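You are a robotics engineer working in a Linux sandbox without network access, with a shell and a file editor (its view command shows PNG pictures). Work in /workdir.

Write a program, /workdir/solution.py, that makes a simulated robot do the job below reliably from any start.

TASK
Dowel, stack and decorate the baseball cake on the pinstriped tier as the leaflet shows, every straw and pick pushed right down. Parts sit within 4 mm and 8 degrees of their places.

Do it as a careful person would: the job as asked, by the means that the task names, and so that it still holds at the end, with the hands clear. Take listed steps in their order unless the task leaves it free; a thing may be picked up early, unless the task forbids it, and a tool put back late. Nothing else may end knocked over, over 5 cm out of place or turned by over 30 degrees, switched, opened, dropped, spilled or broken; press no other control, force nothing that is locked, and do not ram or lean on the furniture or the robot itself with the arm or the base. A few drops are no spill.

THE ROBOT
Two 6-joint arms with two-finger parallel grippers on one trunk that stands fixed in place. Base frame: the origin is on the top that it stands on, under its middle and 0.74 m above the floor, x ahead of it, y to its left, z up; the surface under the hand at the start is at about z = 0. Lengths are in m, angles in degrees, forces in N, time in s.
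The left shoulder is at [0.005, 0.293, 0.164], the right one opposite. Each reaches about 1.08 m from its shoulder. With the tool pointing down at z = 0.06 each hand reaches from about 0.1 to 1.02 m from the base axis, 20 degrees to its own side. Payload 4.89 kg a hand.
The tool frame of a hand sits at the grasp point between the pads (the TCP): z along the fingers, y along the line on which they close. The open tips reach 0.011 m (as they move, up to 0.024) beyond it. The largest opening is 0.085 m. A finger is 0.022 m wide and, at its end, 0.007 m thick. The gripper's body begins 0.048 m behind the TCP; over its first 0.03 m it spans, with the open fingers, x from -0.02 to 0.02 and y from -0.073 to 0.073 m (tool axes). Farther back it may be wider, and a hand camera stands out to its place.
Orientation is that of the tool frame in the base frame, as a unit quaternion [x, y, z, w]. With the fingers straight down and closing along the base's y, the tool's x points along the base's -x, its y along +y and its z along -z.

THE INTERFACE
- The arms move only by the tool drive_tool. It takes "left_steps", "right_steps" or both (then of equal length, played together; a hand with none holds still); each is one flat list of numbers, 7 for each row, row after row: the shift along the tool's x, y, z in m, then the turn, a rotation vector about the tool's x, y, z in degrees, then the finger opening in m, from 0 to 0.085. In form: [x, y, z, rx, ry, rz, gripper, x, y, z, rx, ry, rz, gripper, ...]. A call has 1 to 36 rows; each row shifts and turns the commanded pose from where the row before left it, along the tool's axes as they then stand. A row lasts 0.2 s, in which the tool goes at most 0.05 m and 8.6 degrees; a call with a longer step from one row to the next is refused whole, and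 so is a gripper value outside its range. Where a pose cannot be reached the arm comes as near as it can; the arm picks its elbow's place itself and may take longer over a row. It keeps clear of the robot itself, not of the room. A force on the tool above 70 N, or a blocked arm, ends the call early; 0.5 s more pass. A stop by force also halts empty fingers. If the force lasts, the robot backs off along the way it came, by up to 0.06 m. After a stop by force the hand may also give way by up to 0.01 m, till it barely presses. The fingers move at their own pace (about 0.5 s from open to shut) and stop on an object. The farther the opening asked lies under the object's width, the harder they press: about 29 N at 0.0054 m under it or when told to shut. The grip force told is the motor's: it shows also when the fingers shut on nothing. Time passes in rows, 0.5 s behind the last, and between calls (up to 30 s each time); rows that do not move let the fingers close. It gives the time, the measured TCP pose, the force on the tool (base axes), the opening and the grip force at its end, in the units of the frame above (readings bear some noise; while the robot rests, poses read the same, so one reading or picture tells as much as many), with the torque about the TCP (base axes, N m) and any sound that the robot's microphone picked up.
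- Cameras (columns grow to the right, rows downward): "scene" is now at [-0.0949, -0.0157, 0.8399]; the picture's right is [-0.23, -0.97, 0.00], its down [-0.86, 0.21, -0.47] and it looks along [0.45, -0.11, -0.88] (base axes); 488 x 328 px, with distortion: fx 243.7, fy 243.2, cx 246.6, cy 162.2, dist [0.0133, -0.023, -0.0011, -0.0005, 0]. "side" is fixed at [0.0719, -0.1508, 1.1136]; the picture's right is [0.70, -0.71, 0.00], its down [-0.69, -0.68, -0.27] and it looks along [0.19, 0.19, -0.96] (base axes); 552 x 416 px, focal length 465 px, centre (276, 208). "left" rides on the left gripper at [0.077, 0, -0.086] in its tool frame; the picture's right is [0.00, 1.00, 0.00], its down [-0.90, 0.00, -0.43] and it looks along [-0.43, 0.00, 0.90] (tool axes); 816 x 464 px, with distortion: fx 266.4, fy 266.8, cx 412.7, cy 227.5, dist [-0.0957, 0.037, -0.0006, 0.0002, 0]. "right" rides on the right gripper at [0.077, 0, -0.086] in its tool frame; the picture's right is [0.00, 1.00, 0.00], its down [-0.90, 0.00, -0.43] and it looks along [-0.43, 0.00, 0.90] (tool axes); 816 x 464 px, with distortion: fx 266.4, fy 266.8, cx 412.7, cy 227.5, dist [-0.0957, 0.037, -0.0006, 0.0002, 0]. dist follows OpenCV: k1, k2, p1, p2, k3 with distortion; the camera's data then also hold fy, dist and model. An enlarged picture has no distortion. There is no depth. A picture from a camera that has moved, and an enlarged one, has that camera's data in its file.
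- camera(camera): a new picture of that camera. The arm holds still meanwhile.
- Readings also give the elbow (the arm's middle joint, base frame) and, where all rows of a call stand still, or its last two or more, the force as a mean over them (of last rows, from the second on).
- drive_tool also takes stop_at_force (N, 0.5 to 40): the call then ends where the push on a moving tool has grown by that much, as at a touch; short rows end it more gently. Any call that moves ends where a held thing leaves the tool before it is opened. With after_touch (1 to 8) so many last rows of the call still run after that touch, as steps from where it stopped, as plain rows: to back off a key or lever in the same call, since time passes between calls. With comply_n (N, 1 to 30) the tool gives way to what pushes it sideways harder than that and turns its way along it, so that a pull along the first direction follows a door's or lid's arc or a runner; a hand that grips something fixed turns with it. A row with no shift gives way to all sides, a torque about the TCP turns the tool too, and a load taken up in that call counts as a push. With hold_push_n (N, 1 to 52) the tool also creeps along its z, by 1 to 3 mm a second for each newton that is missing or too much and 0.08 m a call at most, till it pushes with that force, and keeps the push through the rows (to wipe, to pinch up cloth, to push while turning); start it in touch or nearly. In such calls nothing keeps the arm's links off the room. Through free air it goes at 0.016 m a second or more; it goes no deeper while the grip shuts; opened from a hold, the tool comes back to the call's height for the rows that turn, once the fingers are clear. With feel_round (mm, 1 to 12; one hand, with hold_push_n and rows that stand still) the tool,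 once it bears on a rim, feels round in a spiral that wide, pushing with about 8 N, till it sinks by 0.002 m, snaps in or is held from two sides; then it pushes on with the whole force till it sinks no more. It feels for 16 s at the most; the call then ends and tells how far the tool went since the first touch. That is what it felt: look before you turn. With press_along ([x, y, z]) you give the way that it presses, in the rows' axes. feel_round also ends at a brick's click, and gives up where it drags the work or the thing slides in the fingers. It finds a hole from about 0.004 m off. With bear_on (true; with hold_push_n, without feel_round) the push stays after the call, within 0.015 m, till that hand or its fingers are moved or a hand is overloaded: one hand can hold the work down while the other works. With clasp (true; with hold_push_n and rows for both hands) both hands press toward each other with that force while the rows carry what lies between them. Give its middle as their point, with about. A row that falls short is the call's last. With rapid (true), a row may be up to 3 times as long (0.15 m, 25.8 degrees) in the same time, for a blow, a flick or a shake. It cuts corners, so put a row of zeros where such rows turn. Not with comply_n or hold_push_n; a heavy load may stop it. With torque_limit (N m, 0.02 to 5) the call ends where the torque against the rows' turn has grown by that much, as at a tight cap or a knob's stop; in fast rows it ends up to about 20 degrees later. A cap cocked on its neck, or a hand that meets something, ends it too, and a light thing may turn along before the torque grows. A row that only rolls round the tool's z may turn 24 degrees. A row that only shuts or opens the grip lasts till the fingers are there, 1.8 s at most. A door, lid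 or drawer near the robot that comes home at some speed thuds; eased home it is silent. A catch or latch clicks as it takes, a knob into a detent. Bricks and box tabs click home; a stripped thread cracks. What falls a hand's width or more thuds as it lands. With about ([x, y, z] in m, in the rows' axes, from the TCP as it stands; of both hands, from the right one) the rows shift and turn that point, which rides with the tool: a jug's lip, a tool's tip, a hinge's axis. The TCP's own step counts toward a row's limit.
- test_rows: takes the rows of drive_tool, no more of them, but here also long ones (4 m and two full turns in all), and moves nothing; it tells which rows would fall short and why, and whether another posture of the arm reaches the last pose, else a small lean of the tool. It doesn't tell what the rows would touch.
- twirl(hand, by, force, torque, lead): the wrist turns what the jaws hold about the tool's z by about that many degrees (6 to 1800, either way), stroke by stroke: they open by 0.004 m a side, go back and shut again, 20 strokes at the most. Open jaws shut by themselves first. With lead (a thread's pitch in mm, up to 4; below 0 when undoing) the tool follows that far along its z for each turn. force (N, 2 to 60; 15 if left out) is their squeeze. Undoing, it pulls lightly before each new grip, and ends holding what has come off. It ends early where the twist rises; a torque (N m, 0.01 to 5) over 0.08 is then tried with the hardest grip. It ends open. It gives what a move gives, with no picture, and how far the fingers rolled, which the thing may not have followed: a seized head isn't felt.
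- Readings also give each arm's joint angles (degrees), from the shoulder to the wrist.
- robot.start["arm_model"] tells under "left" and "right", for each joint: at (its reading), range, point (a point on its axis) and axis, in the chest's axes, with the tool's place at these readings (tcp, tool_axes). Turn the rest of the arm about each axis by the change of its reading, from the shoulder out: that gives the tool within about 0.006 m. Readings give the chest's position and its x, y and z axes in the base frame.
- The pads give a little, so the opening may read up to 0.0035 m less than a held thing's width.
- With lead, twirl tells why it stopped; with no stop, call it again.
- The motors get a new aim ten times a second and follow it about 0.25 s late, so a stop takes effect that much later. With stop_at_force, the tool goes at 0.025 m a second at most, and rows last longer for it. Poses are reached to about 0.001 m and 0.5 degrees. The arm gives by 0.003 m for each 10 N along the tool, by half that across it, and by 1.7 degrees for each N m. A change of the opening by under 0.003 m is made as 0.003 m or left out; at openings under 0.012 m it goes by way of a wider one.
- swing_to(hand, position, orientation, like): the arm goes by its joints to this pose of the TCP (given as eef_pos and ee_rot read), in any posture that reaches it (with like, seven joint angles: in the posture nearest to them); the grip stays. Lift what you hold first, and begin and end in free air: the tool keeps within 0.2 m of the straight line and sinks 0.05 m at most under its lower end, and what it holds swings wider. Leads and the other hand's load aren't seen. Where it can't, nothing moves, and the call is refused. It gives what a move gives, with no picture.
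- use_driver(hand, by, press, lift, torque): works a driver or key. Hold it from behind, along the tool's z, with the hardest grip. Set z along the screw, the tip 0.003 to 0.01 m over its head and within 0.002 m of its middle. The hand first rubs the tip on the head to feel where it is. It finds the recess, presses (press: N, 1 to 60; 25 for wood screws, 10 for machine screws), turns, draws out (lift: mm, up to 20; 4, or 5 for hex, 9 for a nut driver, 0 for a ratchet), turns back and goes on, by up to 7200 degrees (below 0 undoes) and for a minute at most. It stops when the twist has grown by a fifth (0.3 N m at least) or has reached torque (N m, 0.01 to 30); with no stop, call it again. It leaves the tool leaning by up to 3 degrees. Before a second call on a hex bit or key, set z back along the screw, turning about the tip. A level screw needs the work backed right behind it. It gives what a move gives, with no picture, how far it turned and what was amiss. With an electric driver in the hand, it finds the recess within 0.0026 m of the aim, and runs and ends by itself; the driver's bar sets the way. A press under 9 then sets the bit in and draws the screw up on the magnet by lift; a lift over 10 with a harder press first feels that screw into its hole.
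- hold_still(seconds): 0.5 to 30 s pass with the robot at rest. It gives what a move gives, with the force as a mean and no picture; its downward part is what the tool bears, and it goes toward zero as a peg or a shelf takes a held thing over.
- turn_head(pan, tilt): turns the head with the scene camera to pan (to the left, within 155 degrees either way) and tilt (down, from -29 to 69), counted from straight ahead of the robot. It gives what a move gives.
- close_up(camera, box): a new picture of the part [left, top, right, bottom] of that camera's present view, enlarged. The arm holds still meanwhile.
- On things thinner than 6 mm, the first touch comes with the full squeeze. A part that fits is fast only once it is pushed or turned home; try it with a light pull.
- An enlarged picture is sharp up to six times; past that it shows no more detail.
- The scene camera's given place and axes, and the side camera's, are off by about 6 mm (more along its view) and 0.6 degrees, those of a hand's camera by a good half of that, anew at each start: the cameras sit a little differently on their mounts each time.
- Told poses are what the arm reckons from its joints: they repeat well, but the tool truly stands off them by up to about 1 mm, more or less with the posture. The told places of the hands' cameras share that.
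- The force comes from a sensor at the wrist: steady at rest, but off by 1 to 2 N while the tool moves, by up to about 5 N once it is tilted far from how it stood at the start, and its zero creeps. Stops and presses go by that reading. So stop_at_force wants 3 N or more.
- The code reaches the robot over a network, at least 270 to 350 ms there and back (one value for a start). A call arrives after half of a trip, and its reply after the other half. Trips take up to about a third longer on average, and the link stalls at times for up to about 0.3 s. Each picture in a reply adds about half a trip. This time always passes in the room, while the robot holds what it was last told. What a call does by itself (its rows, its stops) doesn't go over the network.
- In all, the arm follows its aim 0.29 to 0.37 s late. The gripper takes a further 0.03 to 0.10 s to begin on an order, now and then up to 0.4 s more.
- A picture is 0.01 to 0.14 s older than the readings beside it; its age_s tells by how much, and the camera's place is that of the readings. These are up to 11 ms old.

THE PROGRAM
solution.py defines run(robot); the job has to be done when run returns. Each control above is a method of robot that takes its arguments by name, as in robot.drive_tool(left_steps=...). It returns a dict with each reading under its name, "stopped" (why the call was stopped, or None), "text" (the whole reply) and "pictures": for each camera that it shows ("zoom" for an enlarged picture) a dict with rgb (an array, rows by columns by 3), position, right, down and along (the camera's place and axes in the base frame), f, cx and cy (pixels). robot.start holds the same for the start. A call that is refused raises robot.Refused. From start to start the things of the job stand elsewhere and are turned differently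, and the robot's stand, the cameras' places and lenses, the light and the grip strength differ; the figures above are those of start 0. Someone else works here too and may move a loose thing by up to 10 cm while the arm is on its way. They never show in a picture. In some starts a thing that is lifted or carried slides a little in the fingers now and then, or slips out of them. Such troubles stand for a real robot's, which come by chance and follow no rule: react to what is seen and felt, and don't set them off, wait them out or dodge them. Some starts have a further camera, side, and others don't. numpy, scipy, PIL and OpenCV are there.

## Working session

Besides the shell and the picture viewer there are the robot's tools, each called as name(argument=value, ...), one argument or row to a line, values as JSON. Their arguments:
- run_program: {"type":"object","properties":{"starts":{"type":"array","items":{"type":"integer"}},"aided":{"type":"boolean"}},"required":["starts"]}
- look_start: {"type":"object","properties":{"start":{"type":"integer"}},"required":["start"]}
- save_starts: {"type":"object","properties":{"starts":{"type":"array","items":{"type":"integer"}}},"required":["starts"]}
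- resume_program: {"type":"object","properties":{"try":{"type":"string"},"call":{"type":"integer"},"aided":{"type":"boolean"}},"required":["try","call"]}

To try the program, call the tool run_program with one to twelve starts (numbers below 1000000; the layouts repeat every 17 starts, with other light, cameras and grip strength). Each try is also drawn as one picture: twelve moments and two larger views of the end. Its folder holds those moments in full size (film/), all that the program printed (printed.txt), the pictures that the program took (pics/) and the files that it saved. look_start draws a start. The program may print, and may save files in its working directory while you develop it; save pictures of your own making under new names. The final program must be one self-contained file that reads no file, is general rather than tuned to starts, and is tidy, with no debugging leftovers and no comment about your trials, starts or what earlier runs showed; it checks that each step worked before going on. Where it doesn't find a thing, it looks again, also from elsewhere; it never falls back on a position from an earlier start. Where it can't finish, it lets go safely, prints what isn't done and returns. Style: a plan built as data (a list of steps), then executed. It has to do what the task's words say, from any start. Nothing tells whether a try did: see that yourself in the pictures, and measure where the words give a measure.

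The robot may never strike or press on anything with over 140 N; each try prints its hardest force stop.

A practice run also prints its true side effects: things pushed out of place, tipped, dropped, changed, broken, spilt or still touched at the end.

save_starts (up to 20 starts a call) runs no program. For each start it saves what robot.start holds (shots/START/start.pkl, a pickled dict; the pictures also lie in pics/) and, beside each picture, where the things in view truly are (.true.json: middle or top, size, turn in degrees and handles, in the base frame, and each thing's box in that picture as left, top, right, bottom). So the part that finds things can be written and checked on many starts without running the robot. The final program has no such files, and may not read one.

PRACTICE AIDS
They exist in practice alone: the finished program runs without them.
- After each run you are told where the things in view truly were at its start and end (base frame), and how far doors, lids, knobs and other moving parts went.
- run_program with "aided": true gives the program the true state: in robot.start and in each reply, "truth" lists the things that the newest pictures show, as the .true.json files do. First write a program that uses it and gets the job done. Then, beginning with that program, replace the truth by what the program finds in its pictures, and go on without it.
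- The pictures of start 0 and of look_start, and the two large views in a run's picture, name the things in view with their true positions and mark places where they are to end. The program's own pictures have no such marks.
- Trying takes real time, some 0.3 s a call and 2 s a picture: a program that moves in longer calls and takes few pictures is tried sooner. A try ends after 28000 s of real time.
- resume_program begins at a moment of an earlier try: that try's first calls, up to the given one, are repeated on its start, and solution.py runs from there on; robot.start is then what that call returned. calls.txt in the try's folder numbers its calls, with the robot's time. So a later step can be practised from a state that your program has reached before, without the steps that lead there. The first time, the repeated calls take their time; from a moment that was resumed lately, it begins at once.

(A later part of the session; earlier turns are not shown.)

View /workdir/v/a.png

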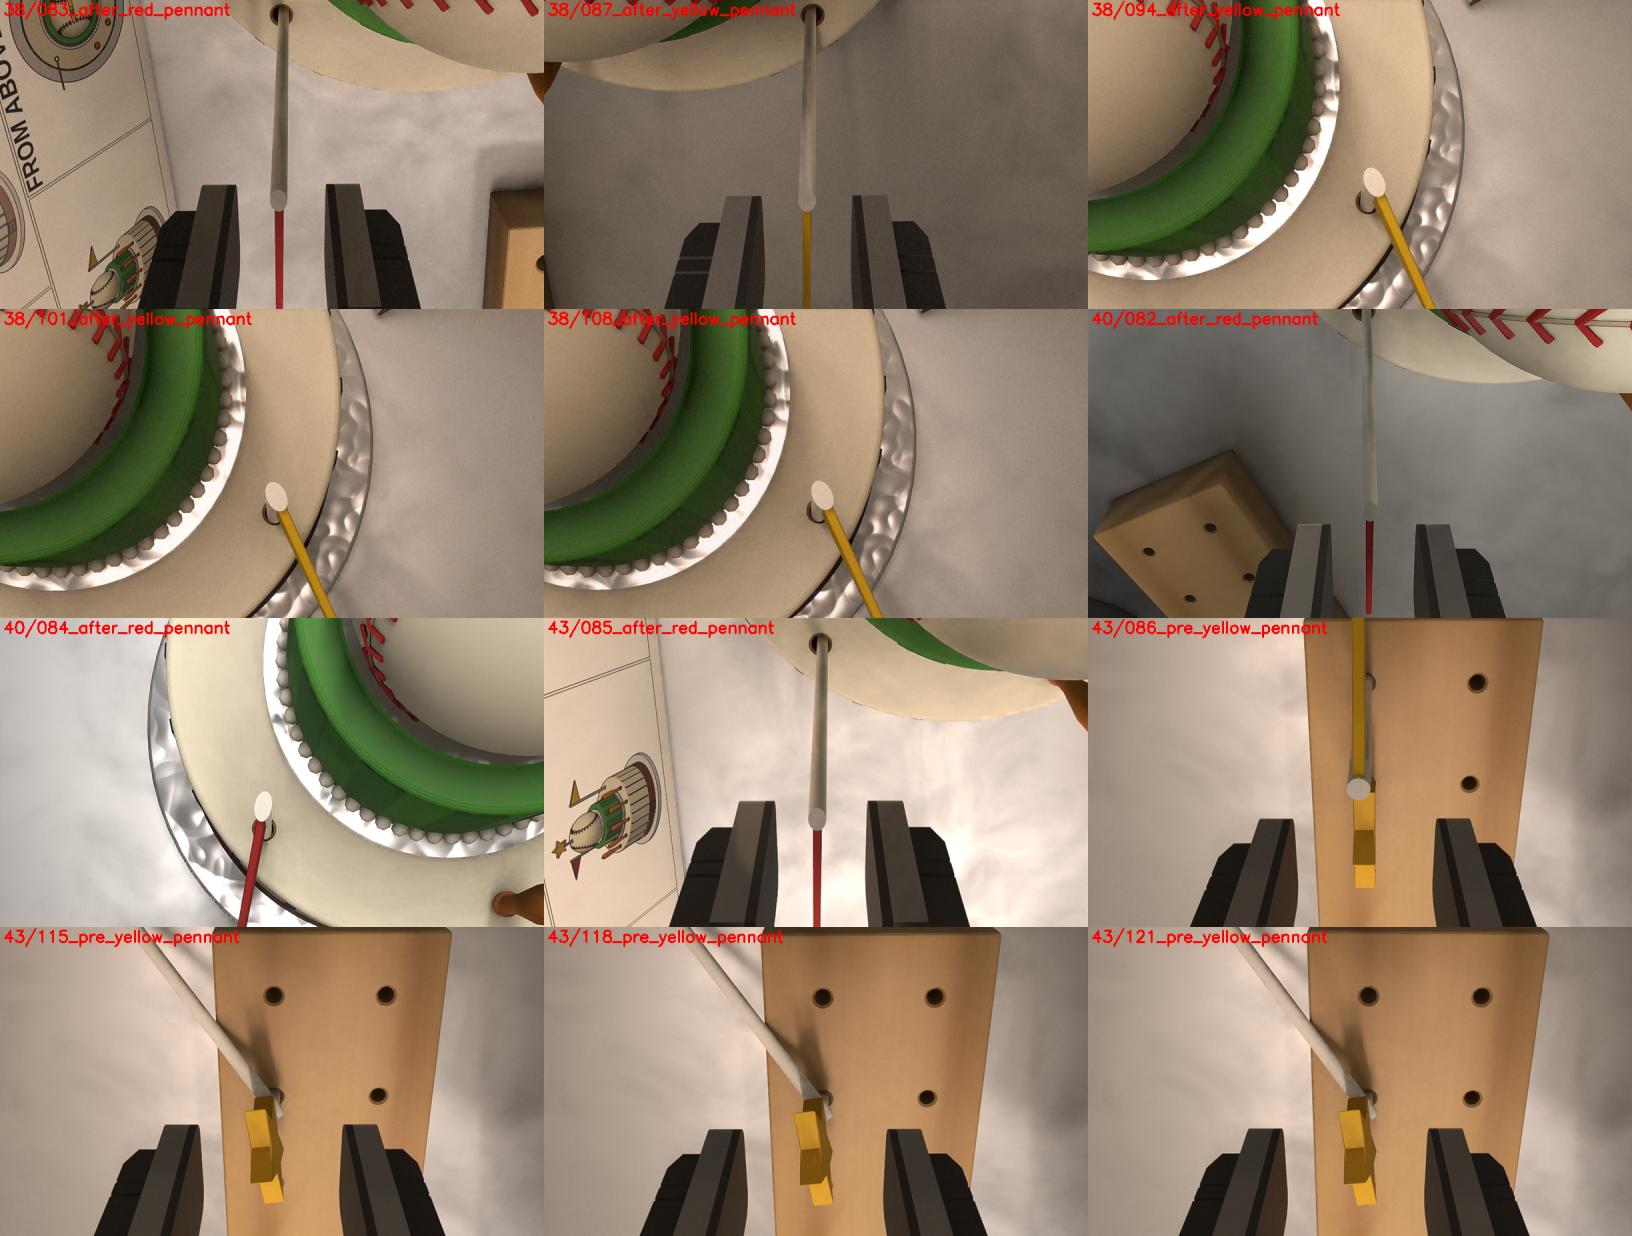

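View /workdir/runs/038_start41/film.png

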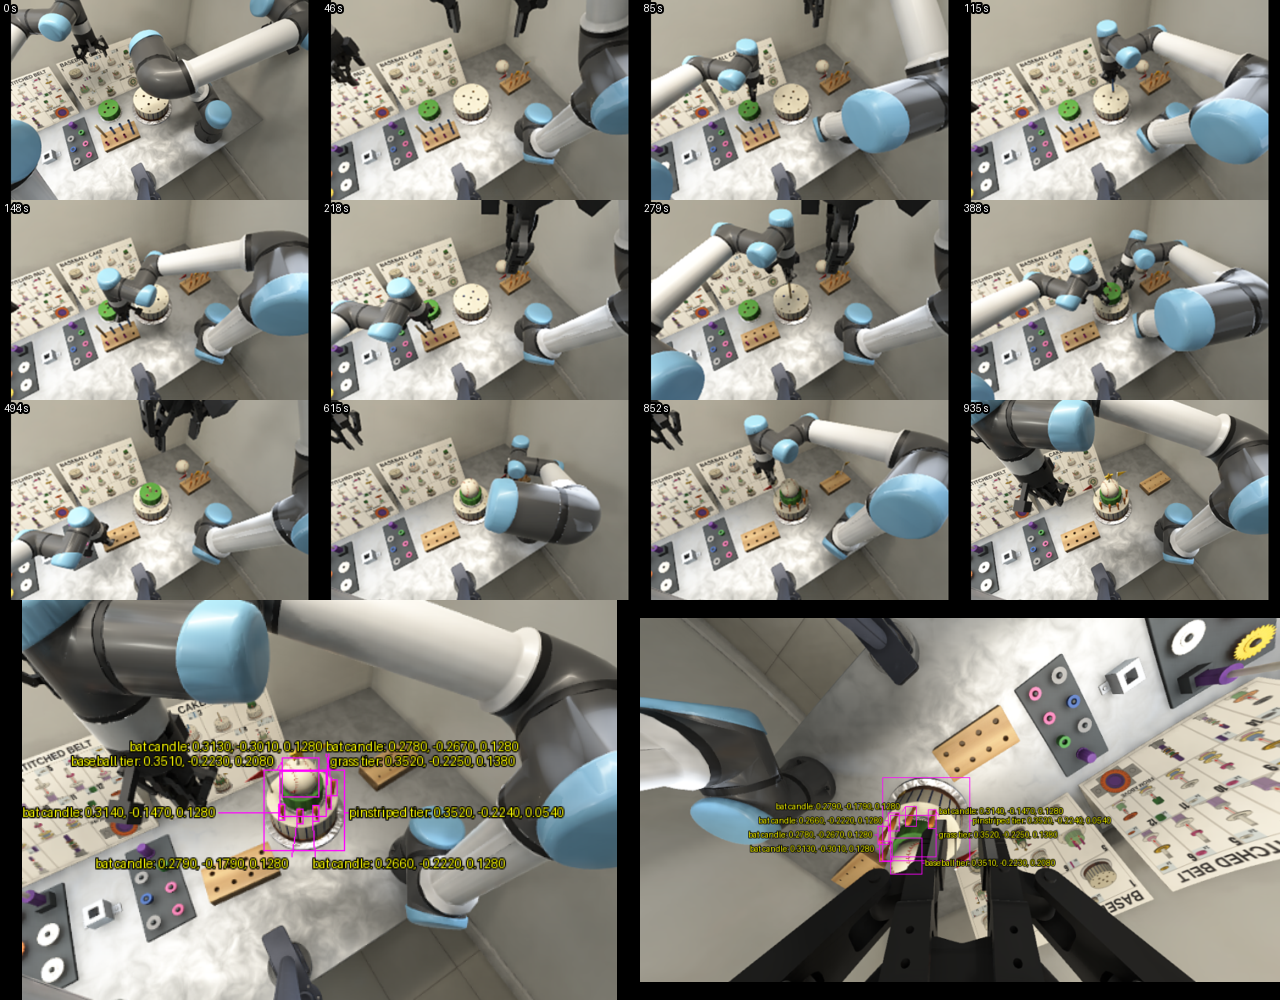

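```bash
cd /workdir; for s in 36 37 38 40 41 42 43 44 45 52 56; do echo "--- $s: $(grep -E ' grip ' runs/038_start$s/log.txt | awk '{printf "%s/%s ", $4*1000, $5}')"; done; cat src/p5_find.py
```

```text
--- 36: 12/19.0 12/19.4 12/18.2 12/19.5 12/17.7 
--- 37: 12/17.8 12/16.8 12/17.0 12/17.1 12/16.7 12/17.0 12/16.9 12/16.7 12.9/20.3 12.9/19.5 
--- 38: 12/19.6 12/18.7 12/18.9 12/19.6 12/18.2 12/18.2 12/18.9 12/18.4 12.7/21.9 12.7/19.1 12.7/15.9 12.5/18.8 12.7/16.8 3.6/34.3 3.6/34.5 
--- 40: 11.9/17.7 11.9/18.1 11.9/18.3 11.9/17.7 11.9/17.6 11.9/17.8 11.9/17.5 11.9/17.9 12.9/15.5 12.9/18.1 12.9/18.6 12.9/18.1 12.9/15.7 3.1/32.5 3.1/32.7 
--- 41: 11.7/15.1 12.1/19.6 11.7/19.9 12.1/15.2 12.1/19.3 12.1/15.2 12.1/19.2 12.1/18.6 12.8/17.6 12.8/17.4 12.8/17.7 12.8/17.9 12.8/17.6 4/26.4 3.5/26.2 7.3/15.6 
--- 42: 12/16.6 12/17.0 11.5/17.0 12/17.1 12/16.4 
--- 43: 12.1/17.4 12.1/18.5 12.1/19.0 12.1/18.8 12.1/17.6 12.1/17.4 12.1/18.3 11.5/17.6 12.8/16.6 12.8/18.0 12.8/17.4 12.8/17.4 12.8/17.0 3.6/25.6 4/26.0 0/24.3 0/24.1 0/24.3 
--- 44: 12/16.8 11.6/17.1 11.6/17.6 11.6/16.8 12/17.8 12/16.5 12/17.0 11.6/16.4 12.7/19.2 
--- 45: 11.6/19.6 11.6/21.7 11.9/20.0 11.9/22.5 11.9/20.1 11.9/20.1 11.9/21.4 11.6/21.9 12.9/19.2 12.9/19.8 12.9/19.9 12.9/19.5 
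--- 52: 11.9/19.3 11.9/25.5 11.9/24.1 11.9/24.5 11.9/24.4 11.9/20.2 11.9/24.2 11.9/23.4 
--- 56: 12/17.4 12/18.1 12/17.0 12/17.6 12/17.4 12/17.3 12/17.5 11.6/18.1 12.8/21.7 12.8/15.4 12.8/20.9 12.8/20.9 12.8/19.7 


# ---------------------------------------------------------------- finding things

SURE = {'base': 0.7, 'grass': 0.5, 'ball': 0.65, 'rack': 0.45}
HINT = {'base': 0.7, 'grass': 0.3, 'ball': 0.8, 'rack': 0.5}
YAW_SEARCH = {'base': (360, 2), 'grass': (120, 4), 'ball': (180, 6), 'rack': (180, 2)}
BORDER = ([(x, y) for x in np.linspace(-0.9, 0.9, 10) for y in (1, -1)]
          + [(x, y) for x in (1, -1) for y in np.linspace(-0.8, 0.8, 6)])


def ramp(value, low, high):
    return np.clip((value - low) / (high - low), 0, 1)


def on_ball(arc, side, outward=0.0):
    """A point by one of the ball's two seams, `arc` degrees from the top toward the front."""
    latitude = np.radians(24 + arc ** 2 / 550) + outward / BALL_RADIUS
    arc = np.radians(arc)
    return BALL_MIDDLE * UP + (BALL_RADIUS + 0.0005) * np.array(
        [np.cos(latitude) * np.sin(arc), side * np.sin(latitude), np.cos(latitude) * np.cos(arc)])


def dark_spots(view, point, size):
    """How much darker each pixel is than the surroundings of a spot of this size."""
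    pixels = size / view.pixel_size(point)
    shrink = min(1.0, 15 / pixels)
    light = view.tones[..., LIGHT]
    small = cv2.resize(light, None, fx=shrink, fy=shrink, interpolation=cv2.INTER_AREA)
    kernel = cv2.getStructuringElement(cv2.MORPH_ELLIPSE, (int(pixels * shrink) | 1,) * 2)
    around = cv2.resize(cv2.morphologyEx(small, cv2.MORPH_CLOSE, kernel), light.shape[::-1])
    return ramp(around - light, 0.08, 0.45)


def redness(view, point, blur):
    """How much redder each pixel is than the ball's icing around it."""
    green, pixel = view.tones[..., GREEN], view.pixel_size(point)
    around = cv2.blur(np.clip(green, -0.02, 0.05), (int(0.02 / pixel),) * 2)
    return ramp(around - cv2.GaussianBlur(green, (0, 0), max(blur / pixel - 0.7, 0.3)), 0.005, 0.00006 / blur + 0.01)


def probes(view, kind, middle, stacked):
    """What a thing looks like: (image, heights, points in its frame, weight).

    The least of the image's values at those heights counts, as a mean over the points."""
    light, warm, green = np.moveaxis(view.tones, -1, 0)
    if kind == 'rack':
        wood = ramp(np.hypot(warm, green), 0.15, 0.33) * (warm > -0.2) * (green < 0.45)
        inside, outside = ([(x * (RACK_SIZE[0] / 2 + gap), y * (RACK_SIZE[1] / 2 + gap)) for x, y in BORDER]
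                           for gap in (-0.004, 0.005))
        spine = [(x, 0) for x in np.linspace(-0.08, 0.08, 9)]
        return [(wood, (0, RACK_TOP), inside, 0.7), (wood, (RACK_TOP,), spine, 0.3),
                (wood, (0, RACK_TOP), outside, -0.8)]
    top = TOPS[kind]
    dark = dark_spots(view, middle + top * UP, 0.024)
    if kind == 'grass':
        plain = 1 - ramp(green, 0.25, 0.45) * (1 - dark)
        holes = GRASS_HOLES + ([] if stacked or middle[2] > 0 else [np.zeros(3)])
        return [(np.maximum(dark, plain), (top,), holes, 1),
                (plain, (top,), ring(0.05, range(0, 360, 30)), -1),
                (plain, (top,), ring(0.03, (0, 120, 240)) + ring(0.016, range(0, 360, 60)), -1)]
    plain = 1 - ramp(np.hypot(warm - 0.12, green), 0.4, 0.25) * ramp(light, -0.7, -0.4) * (1 - dark)
    if kind == 'base':
        between = ring(0.086, (16, -16, 48, -48, 80, -80, 105, -105, 150, -150, 180))
        found = [(dark, (top,), CANDLE_HOLES + PENNANT_HOLES, 1 if stacked else 0.6),
                 (plain, (top,), between, -1)]
        return found if stacked else found + [(dark, (top,), STRAW_HOLES + [np.zeros(3)], 0.4),
                                              (plain, (top,), ring(0.062, range(0, 360, 30)), -0.5)]
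    red = redness(view, middle + top * UP, 0.002)
    found = [(dark, (top,), [np.zeros(3)], 0.3), (plain, (top,), ring(0.01, range(0, 360, 45)), -0.5)]
    for arc in (5, 16, 27, 38):
        for outward, weight in ((0, 0.175), (0.01, -0.08), (-0.01, -0.08)):
            points = [on_ball(way * arc, side, outward) for way in (1, -1) for side in (1, -1)]
            found.append((red if weight > 0 else np.maximum(red, plain), (points[0][2],), points, weight))
    return found


def search(view, kind, middle, reach, stacked=False, count=1):
    """The best matches for a thing within `reach` of a place, as (score, thing)."""
    step = 0.002
    pad = int(0.115 / step)
    size = (np.broadcast_to(reach, 2) / step).astype(int)
    xs, ys = (step * np.arange(-n - pad, n + pad + 1) for n in size)
    grid = middle + np.stack([*np.meshgrid(xs, ys, indexing='ij'), np.zeros((len(xs), len(ys)))], -1)
    layers = []
    for image, heights, points, weight in probes(view, kind, middle, stacked):
        level = np.min([view.sample(np.float32(image), grid + z * UP) * view.holds(grid + z * UP)
                        for z in heights], axis=0)
        layers.append((cv2.GaussianBlur(level, (0, 0), 0.6) * np.float32(weight / len(points)),
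                       np.array(points)[:, :2]))
    rows, columns = 2 * size + 1
    best, best_yaw = np.full((rows, columns), -np.inf, np.float32), np.zeros((rows, columns))
    for yaw in range(0, *YAW_SEARCH[kind]):
        total = np.zeros((rows, columns), np.float32)
        for level, points in layers:
            for i, j in np.rint(points @ turn('z', yaw)[:2, :2].T / step).astype(int) + pad:
                total += level[i:i + rows, j:j + columns]
        best_yaw[total > best] = yaw
        best = np.maximum(best, total)
    found = []
    for _ in range(count):
        i, j = np.unravel_index(best.argmax(), best.shape)
        found.append((float(best[i, j]), Thing(kind, grid[i + pad, j + pad], best_yaw[i, j])))
        best[max(i - 35, 0):i + 35, max(j - 35, 0):j + 35] = -np.inf
    return found


def search_ball(view, middle, reach, count):
    """The best matches for the ball from afar: a pale disc that is warmer than all around it."""
    xs, ys = (np.arange(-span, span + 0.002, 0.004) for span in np.broadcast_to(reach, 2))
    feet = middle + np.stack(np.meshgrid(xs, ys, [0.0]), -1).reshape(-1, 3)
    middles = (feet + BALL_MIDDLE * UP)[:, None]
    rays = unit(middles - view.origin)
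    across, angles = unit(np.cross(rays, view.tool[:, 0])), np.radians(np.arange(0, 360, 15))[:, None]
    spokes = BALL_RADIUS * (np.cos(angles) * across + np.sin(angles) * np.cross(rays, across))
    _, warm, green = np.moveaxis(view.tones, -1, 0)
    pale = np.float32(ramp(np.hypot(warm - 0.2, green), 0.4, 0.25))
    inner, outer = (view.sample(np.float32(warm), middles + share * spokes) for share in (0.85, 1.15))
    inside = np.mean([view.sample(pale, middles + share * spokes) for share in (0.3, 0.55, 0.8)], axis=0)
    scores = (ramp(inner - outer, 0.02, 0.1) * inside * view.holds(middles + 1.15 * spokes)).mean(1)
    found = []
    for _ in range(count):
        best = scores.argmax()
        near = np.linalg.norm(feet - feet[best], axis=1) < 0.07
        found.append((float(scores[best]), Thing('ball', feet[near & (scores > scores[best] - 0.02)].mean(0))))
        scores[near] = 0
    return found


def hints(view, kind, middle, reach, count, stacked=False):
    """Likely places of a thing in a wide picture, as (score, thing)."""
    found = (search_ball(view, middle, reach, count) if kind == 'ball'
             else search(view, kind, middle, reach, stacked, count))
    return [(score, thing) for score, thing in found if score > HINT[kind]]


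# ---------------------------------------------------------------- measuring by edges

@dataclass
class Outline:
    """Points on edges of a thing, the edges' directions there, and their weights."""
    points: np.ndarray
    tangents: np.ndarray
    weights: np.ndarray


def joined(*outlines):
    return Outline(*map(np.concatenate, zip(*map(astuple, outlines))))


def arc(centre, radius, angles=range(0, 360, 12), weight=1.0):
    spokes = np.array(ring(1.0, angles))
    return Outline(centre + radius * spokes, np.cross(UP, spokes), np.full(len(spokes), weight / len(spokes)))


def edge(start, end, count=20, weight=1.0):
    return Outline(np.linspace(start, end, count + 2)[1:-1], np.tile(unit(end - start), (count, 1)),
                   np.full(count, weight / count))


class Edges:
    """Scores outlines against a picture."""

    def __init__(self, view, point, blur):
        self.view = view
        self.slopes = view.slopes(max(blur / view.pixel_size(point), 0.6))

    def score(self, outline, shifts=np.zeros((1, 1, 3))):
        """How well the outline lies on edges (0 to 1) after each set of shifts of its points."""
        view, points = self.view, outline.points + shifts
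        along = unit(view.project(outline.points + 1e-4 * outline.tangents) - view.project(outline.points))
        right, down = (view.sample(slope, points) for slope in self.slopes)
        across = np.linalg.norm(right * along[:, 1:] - down * along[:, :1], axis=-1)
        lengthwise = np.linalg.norm(right * along[:, :1] + down * along[:, 1:], axis=-1)
        strength = np.sqrt(np.minimum(across, 0.5)) * 2 * np.maximum(across - lengthwise, 0) / (across + 0.01)
        return (strength * view.holds(points)) @ outline.weights / outline.weights.sum()

    def slide(self, outline, reach, step, axes=np.eye(3)[:2]):
        """The shift along the axes that fits the outline best, and its score."""
        centre = np.zeros(3)
        for reach, step in ((reach, step), (step, step / 4)):
            ticks = np.arange(-reach, reach + step / 2, step)
            shifts = centre + np.array(list(itertools.product(ticks, repeat=len(axes)))) @ axes
            scores = self.score(outline, shifts[:, None])
            centre = shifts[scores.argmax()]
        return centre, float(scores.max())


def hole_outline(centre, radius):
    return joined(arc(centre, radius + CHAMFER), arc(centre - CHAMFER * UP, radius))


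def holes_of(kind):
    """A tier's holes as (place in its frame, radius)."""
    if kind == 'base':
        return ([(hole, WIDE_HOLE) for hole in STRAW_HOLES]
                + [(hole, NARROW_HOLE) for hole in CANDLE_HOLES + PENNANT_HOLES])
    return [(hole, WIDE_HOLE) for hole in GRASS_HOLES] if kind == 'grass' else [(np.zeros(3), NARROW_HOLE)]


def sight_holes(view, tier, holes, reach=0.004):
    """Those of the tier's holes that the picture shows, as (place in its frame, place seen)."""
    top = TOPS[tier.kind]
    edges, seen = Edges(view, tier.point((0, 0, top)), 0.0003), []
    for local, radius in holes:
        expected = tier.point(local, top)
        if view.holds(expected, 10):
            shift, score = edges.slide(hole_outline(expected, radius), reach, 0.0004)
            if score > 0.3:
                seen.append((local, expected + shift))
    return seen


def fit_tier(view, tier, reach=0.004, filled=()):
    """The tier as its free holes in the picture place it, or None; a single hole keeps the yaw."""
    holes = [hole for hole in holes_of(tier.kind) if not any(apart(hole[0], place) < 0.01 for place in filled)]
    seen = sight_holes(view, tier, holes, reach)
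    while len(seen) >= np.clip(len(holes), 1, 3):
        local, found = (np.array(points) @ [1, 1j, 0] for points in zip(*seen))
        twist = np.vdot(local - local.mean(), found - found.mean()) or np.exp(1j * np.radians(tier.yaw))
        centres = found - local * twist / abs(twist)
        errors = abs(centres - centres.mean())
        if errors.max() < 0.001:
            foot = np.array([centres.mean().real, centres.mean().imag, tier.foot[2]])
            return replace(tier, foot=foot, yaw=float(np.angle(twist, deg=True)))
        del seen[errors.argmax()]
    return None


def fit_squeezed_grass(view, grass):
    """The grass tier as its holes place it while it is squeezed and may have sunk, or None."""
    for sunk in (0, 0.006, -0.006, 0.012, 0.018, 0.024):
        guess = replace(grass, foot=grass.foot - sunk * UP)
        seen = sight_holes(view, guess, holes_of('grass'), 0.007)
        if len(seen) == 3:
            local, found = (np.array(points)[:, :2] for points in zip(*seen))
            left, scales, right = np.linalg.svd((found - found.mean(0)).T @ np.linalg.pinv(local.T))
            if abs(scales[0] - 1) < 0.05 and scales[1] > 0.89 * scales[0]:
                top = view.origin + (at_height(found.mean(0), guess.top[2]) - view.origin) / scales[0]
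                yaw = grass.yaw + wrap(heading((left @ right)[:, 0]) - grass.yaw)
                return replace(grass, foot=top - GRASS_TOP * UP, yaw=yaw)
    return None


def fit_ball_yaw(view, ball):
    """The ball's yaw, from its stitches: they are chevrons that all point to its back."""
    red = np.float32(redness(view, ball.point((0, 0, BALL_TOP)), 0.0005))
    stitches = np.array([on_ball(-5.0 + 10.55 * index + 1.35 * abs(arm), side, arm * 0.001)
                         for index in range(-3, 5) for side in (1, -1) for arm in (-2.2, -1.2, 1.2, 2.2)])
    yaws = ball.yaw + np.r_[np.arange(-8, 8, 0.5), np.arange(172, 188, 0.5)]
    scores = np.array([view.sample(red, ball.foot + stitches @ turn('z', yaw).T).mean() for yaw in yaws])
    return yaws[scores.argmax()]


def rack_outline(view, rack):
    corners = [rack.point((x * RACK_SIZE[0] / 2, y * RACK_SIZE[1] / 2, 0))
               for x, y in ((1, 1), (-1, 1), (-1, -1), (1, -1), (1, 1))]
    sides = list(zip(corners, corners[1:]))
    return joined(*(edge(a + RACK_TOP * UP, b + RACK_TOP * UP) for a, b in sides),
                  *(edge(a, b) for a, b in sides if np.cross(b - a, view.origin - a)[2] < 0))


def fit_rack(view, rack):
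    """The rack as the edges of its top place it."""
    edges, fits = Edges(view, rack.foot, 0.0008), []
    for yaw in rack.yaw + np.arange(-4, 4.1, 0.5):
        shift, score = edges.slide(rack_outline(view, replace(rack, yaw=yaw)), 0.006, 0.001)
        fits.append((score, yaw, tuple(rack.foot + shift)))
    _, yaw, foot = max(fits)
    return replace(rack, foot=np.array(foot), yaw=yaw)


def colour_of(kind, tones):
    """How well the tones fit the colour of a kind of stick."""
    _, warm, green = np.moveaxis(tones, -1, 0)
    if kind == 'long straw':
        return ramp(warm, 0.25, -0.3)
    if kind in ('short straw', 'red pennant'):
        return ramp(green, -0.08, -0.3) * ramp(warm, *((1.0, 0.7) if kind == 'short straw' else (0.4, 0.7)))
    if kind == 'rod':
        return ramp(abs(warm - 0.45), 0.3, 0.15) * ramp(green, 0.04, 0.07)
    if kind == 'candle':
        return ramp(warm, 0.6, 0.9) * ramp(abs(green - 0.07), 0.2, 0.12)
    return ramp(warm, 0.5, 0.8) * ramp(green, 0.13, 0.28)


def likeness(views, stick):
    """How well the pictures show the stick's colour where the stick would be."""
    points = np.array([stick.point(local) for local in STICKS[stick.kind].coloured])
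    points = points + np.array([np.zeros(3)] + ring(0.0025, range(0, 360, 60)))[:, None]
    values = [colour_of(stick.kind, view.sample(view.tones, points)).mean(1).max()
              for view in views if view.holds(points).all()]
    return np.mean(values) if values else 0.0


def read_rack(views, rack, kinds):
    """Deals the kinds out to the rack's slots by their colours; gives the fit and the sticks."""
    def best(kind, slot):
        yaws = rack.yaw + np.arange(0, STICKS[kind].flat or 1, 90)
        options = [Thing(kind, rack.point(slot, STICKS[kind].racked), yaw, rack) for yaw in yaws]
        return max(((likeness(views, stick), stick) for stick in options), key=lambda pair: pair[0])

    table = {kind: [best(kind, slot) for slot in SLOTS] for kind in set(kinds)}
    scores = np.array([[score for score, _ in table[kind]] for kind in kinds])
    rows, slots = linear_sum_assignment(-scores)
    return scores[rows, slots].mean(), [table[kinds[row]][slot][1] for row, slot in zip(rows, slots)]


def fit_mount(views, base):
    """How a hand's camera sits on its mount, from pictures of the base tier's holes."""
    sightings = []
    for view in views:
        score, tier = search(view, 'base', base.foot, 0.03)[0]
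        seen = sight_holes(view, tier, holes_of('base')) if score > SURE['base'] else []
        if len(seen) >= 5:
            sightings.append((view, np.array([local for local, _ in seen]),
                              view.project([place for _, place in seen])))
    if len(sightings) < 2:
        return None

    def errors(guess):
        tier, out = Thing('base', at_height(guess[6:8], 0), np.degrees(guess[8])), []
        for view, holes, pixels in sightings:
            view.remount(guess[:6])
            places = tier.foot + holes @ turn('z', tier.yaw).T
            out.append((view.on_level(pixels, BASE_TOP) - places)[:, :2].ravel() / 0.0003)
        return np.concatenate(out + [guess[:3] / 0.004, guess[3:6] / 0.006])

    fit = least_squares(errors, np.r_[np.zeros(6), base.foot[:2], np.radians(base.yaw)], x_scale=0.001)
    return fit.x[:6] if np.std(fit.fun[:-6]) < 1.5 else None


def shaft(view, top, radius, low, high, weight):
    """Both sides of an upright cylinder, between two heights counted from `top`."""
    side = radius * unit(np.cross(UP, top - view.origin))
    return joined(*(edge(top + low * UP + way * side, top + high * UP + way * side, 12, weight / 2)
                    for way in (1, -1)))


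def head_outline(view, stick):
    """The edges around a stick's upper end."""
    top = stick.point((0, 0, STICKS[stick.kind].length))
    far = heading(top - view.origin) + np.arange(-80, 81, 10)
    if 'straw' in stick.kind:
        return joined(arc(top, 0.006), arc(top, 0.0052, weight=0.6), shaft(view, top, 0.006, -0.022, 0, 1))
    if stick.kind == 'rod':
        return joined(arc(top, 0.0037, weight=1.5), shaft(view, top, 0.006, -0.04, -0.006, 1))
    if stick.kind == 'candle':
        return joined(arc(top, 0.0045, weight=0.7), arc(top - 0.004 * UP, 0.0064, far),
                      shaft(view, top, 0.0064, -0.026, -0.004, 1))
    if stick.kind != 'star':
        flag = [edge(stick.point((0.004, y, 0.134)), stick.point((0.03, y, 0.127)), 8, 0.2)
                for y in (0.0013, -0.0013)]
        return joined(arc(top, 0.003, weight=1.5), shaft(view, top, 0.003, -0.03, 0, 1), *flag)
    rim = [(radius * np.sin(angle), 0.06 + radius * np.cos(angle))
           for radius, angle in zip((0.022, 0.0095) * 3, np.radians(np.arange(-72, 73, 36)))]
    faces = [[stick.point((x, y, z)) for x, z in rim] for y in (0.004, -0.004)]
    return joined(*(edge(a, b, 6, 2) for a, b in list(zip(*faces))[::2]),
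                  *(edge(a, b, 6) for face in faces for a, b in zip(face, face[1:])))


def fit_stick(view, stick, reach=0.008):
    """The stick as its upper end in a close picture places it, and how sure that is."""
    outline = head_outline(view, stick)
    shift, score = Edges(view, outline.points[0], 0.0003).slide(outline, reach, 0.0004)
    return replace(stick, foot=stick.foot + shift), score


def fit_tip(view, tip, radius, reach=0.006):
    """Where the lower end of a held stick is, taking its height as known; None if it is unclear."""
    edges = Edges(view, tip, 0.0002)
    away = unit(at_height(tip - view.origin, 0))
    side = np.cross(UP, away)
    shift, score = edges.slide(shaft(view, tip, radius, radius, 4.5 * radius, 1), reach, 0.0002, side[None])
    ticks = np.arange(reach, -reach, -0.0001)
    end = arc(tip + shift, radius, heading(-away) + np.arange(-50, 51, 5))
    scores = edges.score(end, np.outer(ticks, away)[:, None])
    peaks = find_peaks(scores, height=max(0.15, 0.3 * scores.max()), prominence=0.1, distance=8)[0]
    note('tip', round(score, 2), [(round(ticks[i] * 1000, 1), round(scores[i], 2)) for i in peaks], round(shift @ side * 1000, 1))  # dev
    if score < 0.15 or not len(peaks):
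        return None
    return tip + shift + ticks[peaks[0]] * away


def fit_hole(view, hole, radius, tip, stem, reach=0.005):
    """Where a hole is that a held stick partly hides; None if it is unclear."""
    outline = hole_outline(hole, radius)
    rays = view.origin - outline.points
    shaft_points = outline.points + rays / rays[:, 2:] * np.linspace(0, 0.05, 50)[:, None, None] \
        + rays / rays[:, 2:] * (tip[2] - hole[2])
    hidden = (np.linalg.norm((shaft_points - tip)[..., :2], axis=-1) < stem + 0.0005).any(0)
    outline.weights = outline.weights * np.where(hidden, 0.05, 1)
    shift, score = Edges(view, hole, 0.0003).slide(outline, reach, 0.0004)
    note('hole', round(score, 2), (shift[:2] * 1000).round(1), round(hidden.mean(), 2))  # dev
    return hole + shift if score > 0.4 else None


def straw_pride(view, straw):
    """How far a straw stands out of its hole, by how far its colour reaches; None if it is not there."""
    ray = straw.top - view.origin
    away, spans = unit(at_height(ray, 0)), np.arange(0.002, 0.024, 0.0002)
    points = straw.top + np.outer(spans, away)[:, None] + np.outer((-0.001, 0, 0.001), np.cross(UP, away))
    coloured = colour_of(straw.kind, view.sample(view.tones, points)).mean(1) > 0.5
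    if coloured.sum() < 3:
        return None
    return (spans[coloured][-1] - STICKS[straw.kind].stem) * -ray[2] / (ray @ away)


def first_line(views, outline, axis, reach):
    """How far a straight outline goes along an axis till it lies on an edge, or None."""
    ticks = np.arange(0, reach, 0.002)
    shifts = np.outer(ticks, axis)[:, None]
    scores = np.max([Edges(view, outline.points.mean(0) + axis * reach / 2, 0.0015).score(outline, shifts)
                     * view.clear_of_fingers(outline.points + shifts).mean(1) for view in views], axis=0)
    peaks = find_peaks(scores, height=max(0.12, 0.55 * scores.max()))[0]
    note('line', axis, [(round(ticks[i], 3), round(scores[i], 2)) for i in peaks])  # dev
    return ticks[peaks[0]] if len(peaks) else None
```

```bash
cd /workdir; cat src/p6_survey.py
```

```text
# ---------------------------------------------------------------- the survey

LOOK = {'base': (0.27, 0.125), 'grass': (0.22, 0.075), 'ball': (0.2, 0.06), 'rack': (0.3, 0.125)}


def glance(rig):
    """Wide pictures of the bench, for which the hands only rise and tilt."""
    views = [View(rig.lenses[hand.name], hand) for hand in rig.hands]
    moves = {}
    for hand in rig.hands:
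        wrist = at_height(hand.position - Arm.TOOL * hand.axes[:, 2], 0.62)
        axes = fingers_down(180, np.clip(100 * (wrist[0] - 0.34), -20, 32))
        joints = hand.arm.solve(wrist + Arm.TOOL * axes[:, 2], axes)[0]
        if np.isfinite(joints).all():
            rows = hand.along([hand.joints, joints])
            moves[hand] = rows + rows[-1:] * 2
    if moves:
        rig.drive(moves)
    for hand in rig.hands:
        view = picture(hand)
        keepv(view, 'glance_' + hand.name)  # dev
        view.grey = hand.grey = view.measure_grey()
        views[rig.hands.index(hand)].grey = hand.grey
        views.append(view)
    return views


def candidates(rig, views, kind):
    """Likely places of a kind of thing in wide pictures, where nothing else is known to stand."""
    found = [match for view in views for match in
             hints(view, kind, np.array([0.38, view.origin[1], 0]), (0.3, 0.56), 3)]
    taken = [thing for thing in rig.things if thing.kind in TOPS]
    taken += [thing for thing in rig.mistaken if thing.kind == kind]
    kept = []
    for _, thing in sorted(found, key=lambda match: -match[0]):
        if all(apart(thing.foot, other.foot) > 0.08 + 0.06 * (other.kind == 'base') for other in taken + kept):
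            kept.append(thing)
    return kept


def add_findings(rig, views):
    """Adds what the pictures show of the things that are not known yet."""
    for kind in ('base', 'grass'):
        if not rig.all(kind):
            rig.things += candidates(rig, views, kind)[:1]
    wanted = [kinds for kinds in RACKS if not rig.all(kinds[0])]
    for rack in candidates(rig, views, 'rack') if wanted else []:
        for kinds in wanted:
            fit, sticks = max((read_rack([view], rack, kinds) for view in views), key=lambda read: read[0])
            if fit > 0.7 and not rig.all(kinds[0]):
                rig.things += [rack, *sticks]
    if not rig.all('ball'):
        rig.things += candidates(rig, views, 'ball')[:1]
    rig.wide_views += views
    bound_room(rig)
    find_wall(rig)


def bound_room(rig):
    """Counts the bench beyond the things of the job as taken."""
    room, points = rig.room, []
    for thing in rig.things:
        points += [(x + r, y + r) for x, y, r, *_ in thing.posts() if thing.kind != 'ball']
    if points:
        far, left = np.max(points, axis=0)
        room.leaflet_foot, room.neighbour = far + 0.002, left + 0.025
        room.leaflet_end = min(thing.foot[1] for thing in rig.things if thing.kind in TOPS) + 0.08


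def missing(rig):
    return [kind for kind in (*TOPS, RACKS[0][0], RACKS[1][0]) if not rig.all(kind)]


def other_viewpoints(rig, around):
    """Wide pictures from one place after another, the nearest first."""
    spots = [np.array([x, y, 0.05]) for x in (0.28, 0.48) for y in np.arange(-0.75, 0.4, 0.22)
             if rig.room.right_wall + 0.1 < y]
    for spot in sorted(spots, key=lambda spot: apart(spot, around)):
        try:
            hand = go_and_look(rig.hands, spot, 0.42, ignore=rig.things)
        except Trouble:
            continue
        yield picture(hand)


def find_wall(rig):
    start = min([rig.right.position[1] - 0.03] + [y - r for thing in rig.things for _, y, r, *_ in thing.posts()])
    gap = first_line(rig.wide_views, edge(np.array([0.2, start, 0]), np.array([0.45, start, 0]), 40),
                     np.array([0.0, -1.0, 0.0]), 0.45)
    rig.room.right_wall = start - (0.06 if gap is None else gap - 0.015)


def find_leaflet(rig):
    """Moves the limits of the free bench out to the leaflet's foot and its right end."""
    room, base = rig.room, rig.the('base')
    hand = go_and_look(rig.hands, np.array([room.leaflet_foot + 0.03, base.foot[1], 0.03]), 0.4,
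                       yaws=np.arange(150.0, 211, 10), ignore=rig.things)
    view = picture(hand)
    keepv(view, 'leaflet')  # dev
    start = np.array([room.leaflet_foot - 0.01, base.foot[1], 0])
    gap = first_line([view], edge(start, start + [0, 0.25, 0], 40), np.array([1.0, 0.0, 0.0]), 0.2)
    if gap is not None:
        room.leaflet_foot = start[0] + gap - 0.003
        start = np.array([start[0] + gap, base.foot[1] - 0.13, 0])
        gap = first_line([view], edge(start, start + [0.035, 0, 0.07], 30), np.array([0.0, 1.0, 0.0]), 0.13)
        room.leaflet_end = start[1] + (gap or 0) - 0.01


def calibrate(hand):
    """Finds how the hand's camera sits, from the base tier's holes as seen from three sides."""
    base, views = hand.rig.the('base'), []
    for yaw, distance, tilt in ((180, 0.33, 1), (60, 0.22, 19), (300, 0.22, 11)):
        with suppress(Trouble):
            go_and_look([hand], base.top, distance, yaw + np.arange(-40.0, 41, 10),
                        sorted(LOOK_TILTS, key=lambda other: abs(other - tilt)))
            views.append(close_up(hand, base.top, 0.115))
            keepv(views[-1], 'cal_' + hand.name)  # dev
    mount = fit_mount(views, base)
    if mount is None:
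        examine([hand], base)
        raise Trouble(f'the {hand.name} camera could not be checked against the base tier')
    hand.mount = mount
    note('mount', hand.name, (mount[:3] * 1000).round(1), np.degrees(mount[3:]).round(2))  # dev


def measure(rig, view, thing, reach):
    """The thing as a picture places it within `reach` of where it was, or None."""
    stacked = any(rider.kind in TOPS for rider in rig.riders(thing))
    score, seen = search(view, thing.kind, thing.foot, reach, stacked)[0]
    note('measure', thing.kind, round(score, 2), ((seen.foot - thing.foot)[:2] * 1000).round())  # dev
    if score < SURE[thing.kind]:
        return None
    seen.yaw = thing.yaw + wrap(seen.yaw - thing.yaw, YAW_SEARCH[thing.kind][0])
    if thing.kind == 'rack':
        return fit_rack(view, seen)
    seen = fit_tier(view, seen, filled=[turn('z', -thing.yaw) @ (rider.foot - thing.foot) for rider in rig.things
                                        if rider.on is thing and (stacked or 'straw' not in rider.kind)])
    if seen and thing.kind == 'ball':
        seen.yaw = fit_ball_yaw(view, seen)
    return seen


def relocate(rig, thing, hand):
    """Looks for a thing that is not where it was: from here, then from elsewhere."""
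    views = itertools.chain([picture(hand)], other_viewpoints(rig, thing.foot))
    stacked = any(rider.kind in TOPS for rider in rig.riders(thing))
    others = [other for other in rig.things if other is not thing and other.on is None]
    for view in itertools.islice(views, 6):
        keepv(view, 'relocate')  # dev
        for _, seen in hints(view, thing.kind, thing.foot, 0.2, 2, stacked):
            if all(apart(seen.foot, other.foot) > 0.08 for other in others):
                seen.yaw = thing.yaw + wrap(seen.yaw - thing.yaw, YAW_SEARCH[thing.kind][0])
                rig.shift(thing, seen)
                return
    raise Trouble(f'the {thing.kind} cannot be found again')


def examine(hands, thing):
    """Takes a close look at a tier or a rack and notes where it stands; gives the picture."""
    rig, (distance, margin) = hands[0].rig, LOOK[thing.kind]
    for _ in range(3):
        hand = go_and_look(hands, thing.top, distance, ignore=[thing, *rig.riders(thing)])
        view = close_up(hand, thing.top, margin)
        keepv(view, 'examine_' + thing.kind)  # dev
        seen = measure(rig, view, thing, 0.025)
        if seen:
            rig.shift(thing, seen)
            return view
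        relocate(rig, thing, hand)
    raise Trouble(f'the {thing.kind} cannot be made out')


def find_the_rest(rig):
    """Looks from one place after another till nothing is missing."""
    views = other_viewpoints(rig, at_height((0.4, rig.room.right_wall + 0.2), 0))
    while missing(rig):
        view = next(views, None)
        if view is None:
            rig.mistaken.clear()
            raise Trouble('not found: ' + ', '.join(missing(rig)))
        keepv(view, 'elsewhere')  # dev
        add_findings(rig, [view])
    note('found', *['%s %s %d' % (t.kind, t.foot[:2].round(3), t.yaw) for t in rig.things if t.kind in TOPS])  # dev


def find_things(rig):
    add_findings(rig, glance(rig))
    find_the_rest(rig)


def check_cameras(rig):
    for hand in rig.hands:
        calibrate(hand)


def measure_things(rig):
    """Takes a close look at each thing; what does not bear it is looked for elsewhere."""
    find_the_rest(rig)
    for thing in sorted((t for t in rig.things if t.kind in TOPS), key=lambda t: t.foot[1]):
        try:
            examine(rig.hands, thing)
        except Trouble:
            rig.mistaken.append(thing)
            rig.things = [other for other in rig.things if thing not in (other, other.on)]
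            raise
    bound_room(rig)
    find_leaflet(rig)
    note('measured', *['%s %s %.1f' % (t.kind, t.foot[:2].round(4), t.yaw) for t in rig.things if t.kind in TOPS], rig.room)  # dev
```

```bash
cd /workdir; for s in 37 44 45 56; do echo "--- $s"; n=$(grep -n "does not find" runs/038_start$s/log.txt | head -1 | cut -d: -f1); m=$(head -$n runs/038_start$s/log.txt | grep -n "==" | tail -1 | cut -d: -f1); sed -n "${m},$((m+22))p" runs/038_start$s/log.txt | cut -c1-160; done
```

```text
--- 37
 607 == candle 1
 612 stance left 2.6 16
 619 pre candle 0.74 1.0 [-1.2  1.2]
 626 grip False 0.0129 20.3
 635 tip 0.08 [(2.5, 0.19)] -6.0
 635 hole 1.11 [-2.3  0.5] 0.3
 639 tip 0.08 [(3.8, 0.37), (-2.2, 0.76)] -0.6
 639 hole 1.1 [0.2 0.1] 0.45
 643 entry 3 [-0.3  0.3 -0.3]
 644 entry 5 [-0.6  0.4 -0.3]
 648 tip 0.11 [(3.6, 0.31), (-2.7, 0.99)] -0.6
 648 hole 1.11 [0.1 0.2] 0.37
 653 entry 3 [-0.  -0.1 -0.3]
 655 entry 5 [ 0.4 -0.3 -0.4]
 659 tip 0.07 [(-2.7, 0.82)] 1.5
 659 hole 1.1 [ 0.  -0.1] 0.38
 663 entry 3 [ 0.5 -0.3 -0.5]
 665 entry 5 [ 0.3 -0.  -0.5]
 669 tip 0.1 [(4.6, 0.84), (-1.7, 0.83)] -1.3
 669 hole 1.11 [-0.2  0.1] 0.45
 674 entry 3 [-1.   0.5 -0.4]
 675 entry 5 [-1.1  0.6 -0.4]
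 679 tip 0.11 [(4.3, 0.85), (-1.8, 0.88)] -1.1
--- 44
 632 == candle 1
 632 stance right 4.4 24
 639 pre candle 0.74 1.0 [0.1 1.5]
 647 grip False 0.0127 19.2
 654 tip 0.45 [] -5.9
 654 hole 1.1 [ 0.1 -0.1] 0.38
 658 tip 0.58 [(3.5, 0.19)] 5.5
 658 hole 0.74 [-0.1  0.1] 0.03
 664 entry 3 [ 0.1 -0.8 -3.3]
 665 entry 5 [ 0.8  0.5 -3. ]
 670 tip 0.49 [(5.1, 0.27), (-1.2, 0.51)] 2.0
 670 hole 0.65 [-0.2  0.4] 0.17
 674 entry 3 [ 1.1  2.3 -1.6]
 677 entry 5 [ 0.8  0.2 -3.6]
 682 tip 0.55 [] 2.3
 682 hole 0.47 [-0.1 -0.1] 0.43
 686 entry 3 [ 1.1  0.4 -1.7]
 689 entry 5 [ 1.3  0.1 -3. ]
 693 tip 0.54 [] 2.2
 693 hole 0.61 [-0.4  0.4] 0.42
 697 entry 3 [-1.7 -0.6 -2.1]
 699 entry 5 [-1.5 -0.6 -2.4]
 703 tip 0.47 [] 2.3
--- 45
 778 == candle 4
 778 stance right 1.7 8
 787 pre candle 0.9 1.0 [-1.1  0.8]
 795 grip False 0.0129 19.5
 811 tip 0.21 [(1.5, 0.23), (-3.8, 0.23)] 1.2
 811 hole 1.05 [-0.2 -0.2] 0.17
 814 tip 0.17 [(-3.2, 0.82)] 0.9
 814 hole 0.8 [-0.3  0.4] 0.78
 819 entry 3 [0.6 1.4 0.1]
 821 entry 5 [0.5 1.3 0.1]
 825 tip 0.16 [(-3.0, 1.05)] -0.7
 825 hole 1.04 [-0.1  0. ] 0.75
 829 entry 3 [-0.2  1.3 -0. ]
 831 entry 5 [-0.6  1.2 -0. ]
 836 tip 0.07 [(-1.3, 0.86), (-2.1, 0.8)] -0.8
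 836 hole 1.09 [-0.1 -0.2] 0.43
 840 entry 3 [ 0.7 -0.3  0.1]
 842 entry 5 [ 0.6 -0.4  0.1]
 846 tip 0.08 [(4.9, 0.3), (-2.8, 0.87)] -0.2
 846 hole 1.1 [-0.1  0.2] 0.38
 851 entry 3 [-0.6 -0.4  0. ]
 853 entry 5 [-0.7 -0.5  0. ]
 857 tip 0.09 [(-1.9, 1.08)] -0.6
--- 56
 836 == candle 5
 843 stance right 1.9 16
 851 pre candle 0.92 1.0 [0.3 0.3]
 859 grip False 0.0128 19.7
 867 tip 0.41 [(-0.3, 0.18)] -5.4
 867 hole 1.02 [-0.4 -0.2] 0.07
 871 tip 0.56 [(5.2, 0.78), (0.7, 0.69)] 4.4
 871 hole 0.86 [-0.3  0. ] 0.0
 875 entry 3 [-3.3  1.8 -0.2]
 877 entry 5 [-2.8  2.2 -0.2]
 882 tip 0.67 [(0.6, 0.21), (-3.6, 0.3)] -1.4
 882 hole 0.57 [-2.8  2.9] 0.33
 886 entry 3 [ 0.7  0.8 -0.2]
 888 entry 5 [ 0.7  0.9 -0.2]
 892 tip 0.64 [] -2.9
 892 hole 0.62 [-2.7  0.9] 0.42
 896 entry 3 [-0.1 -0.   0.1]
 898 entry 5 [-0.1  0.1  0.1]
 903 tip 0.63 [] -3.0
 903 hole 0.64 [-3.   0.4] 0.42
 907 entry 3 [-0.9  0.5 -0.2]
 909 entry 5 [-0.9  0.5 -0.2]
 913 tip 0.65 [] -3.0
```

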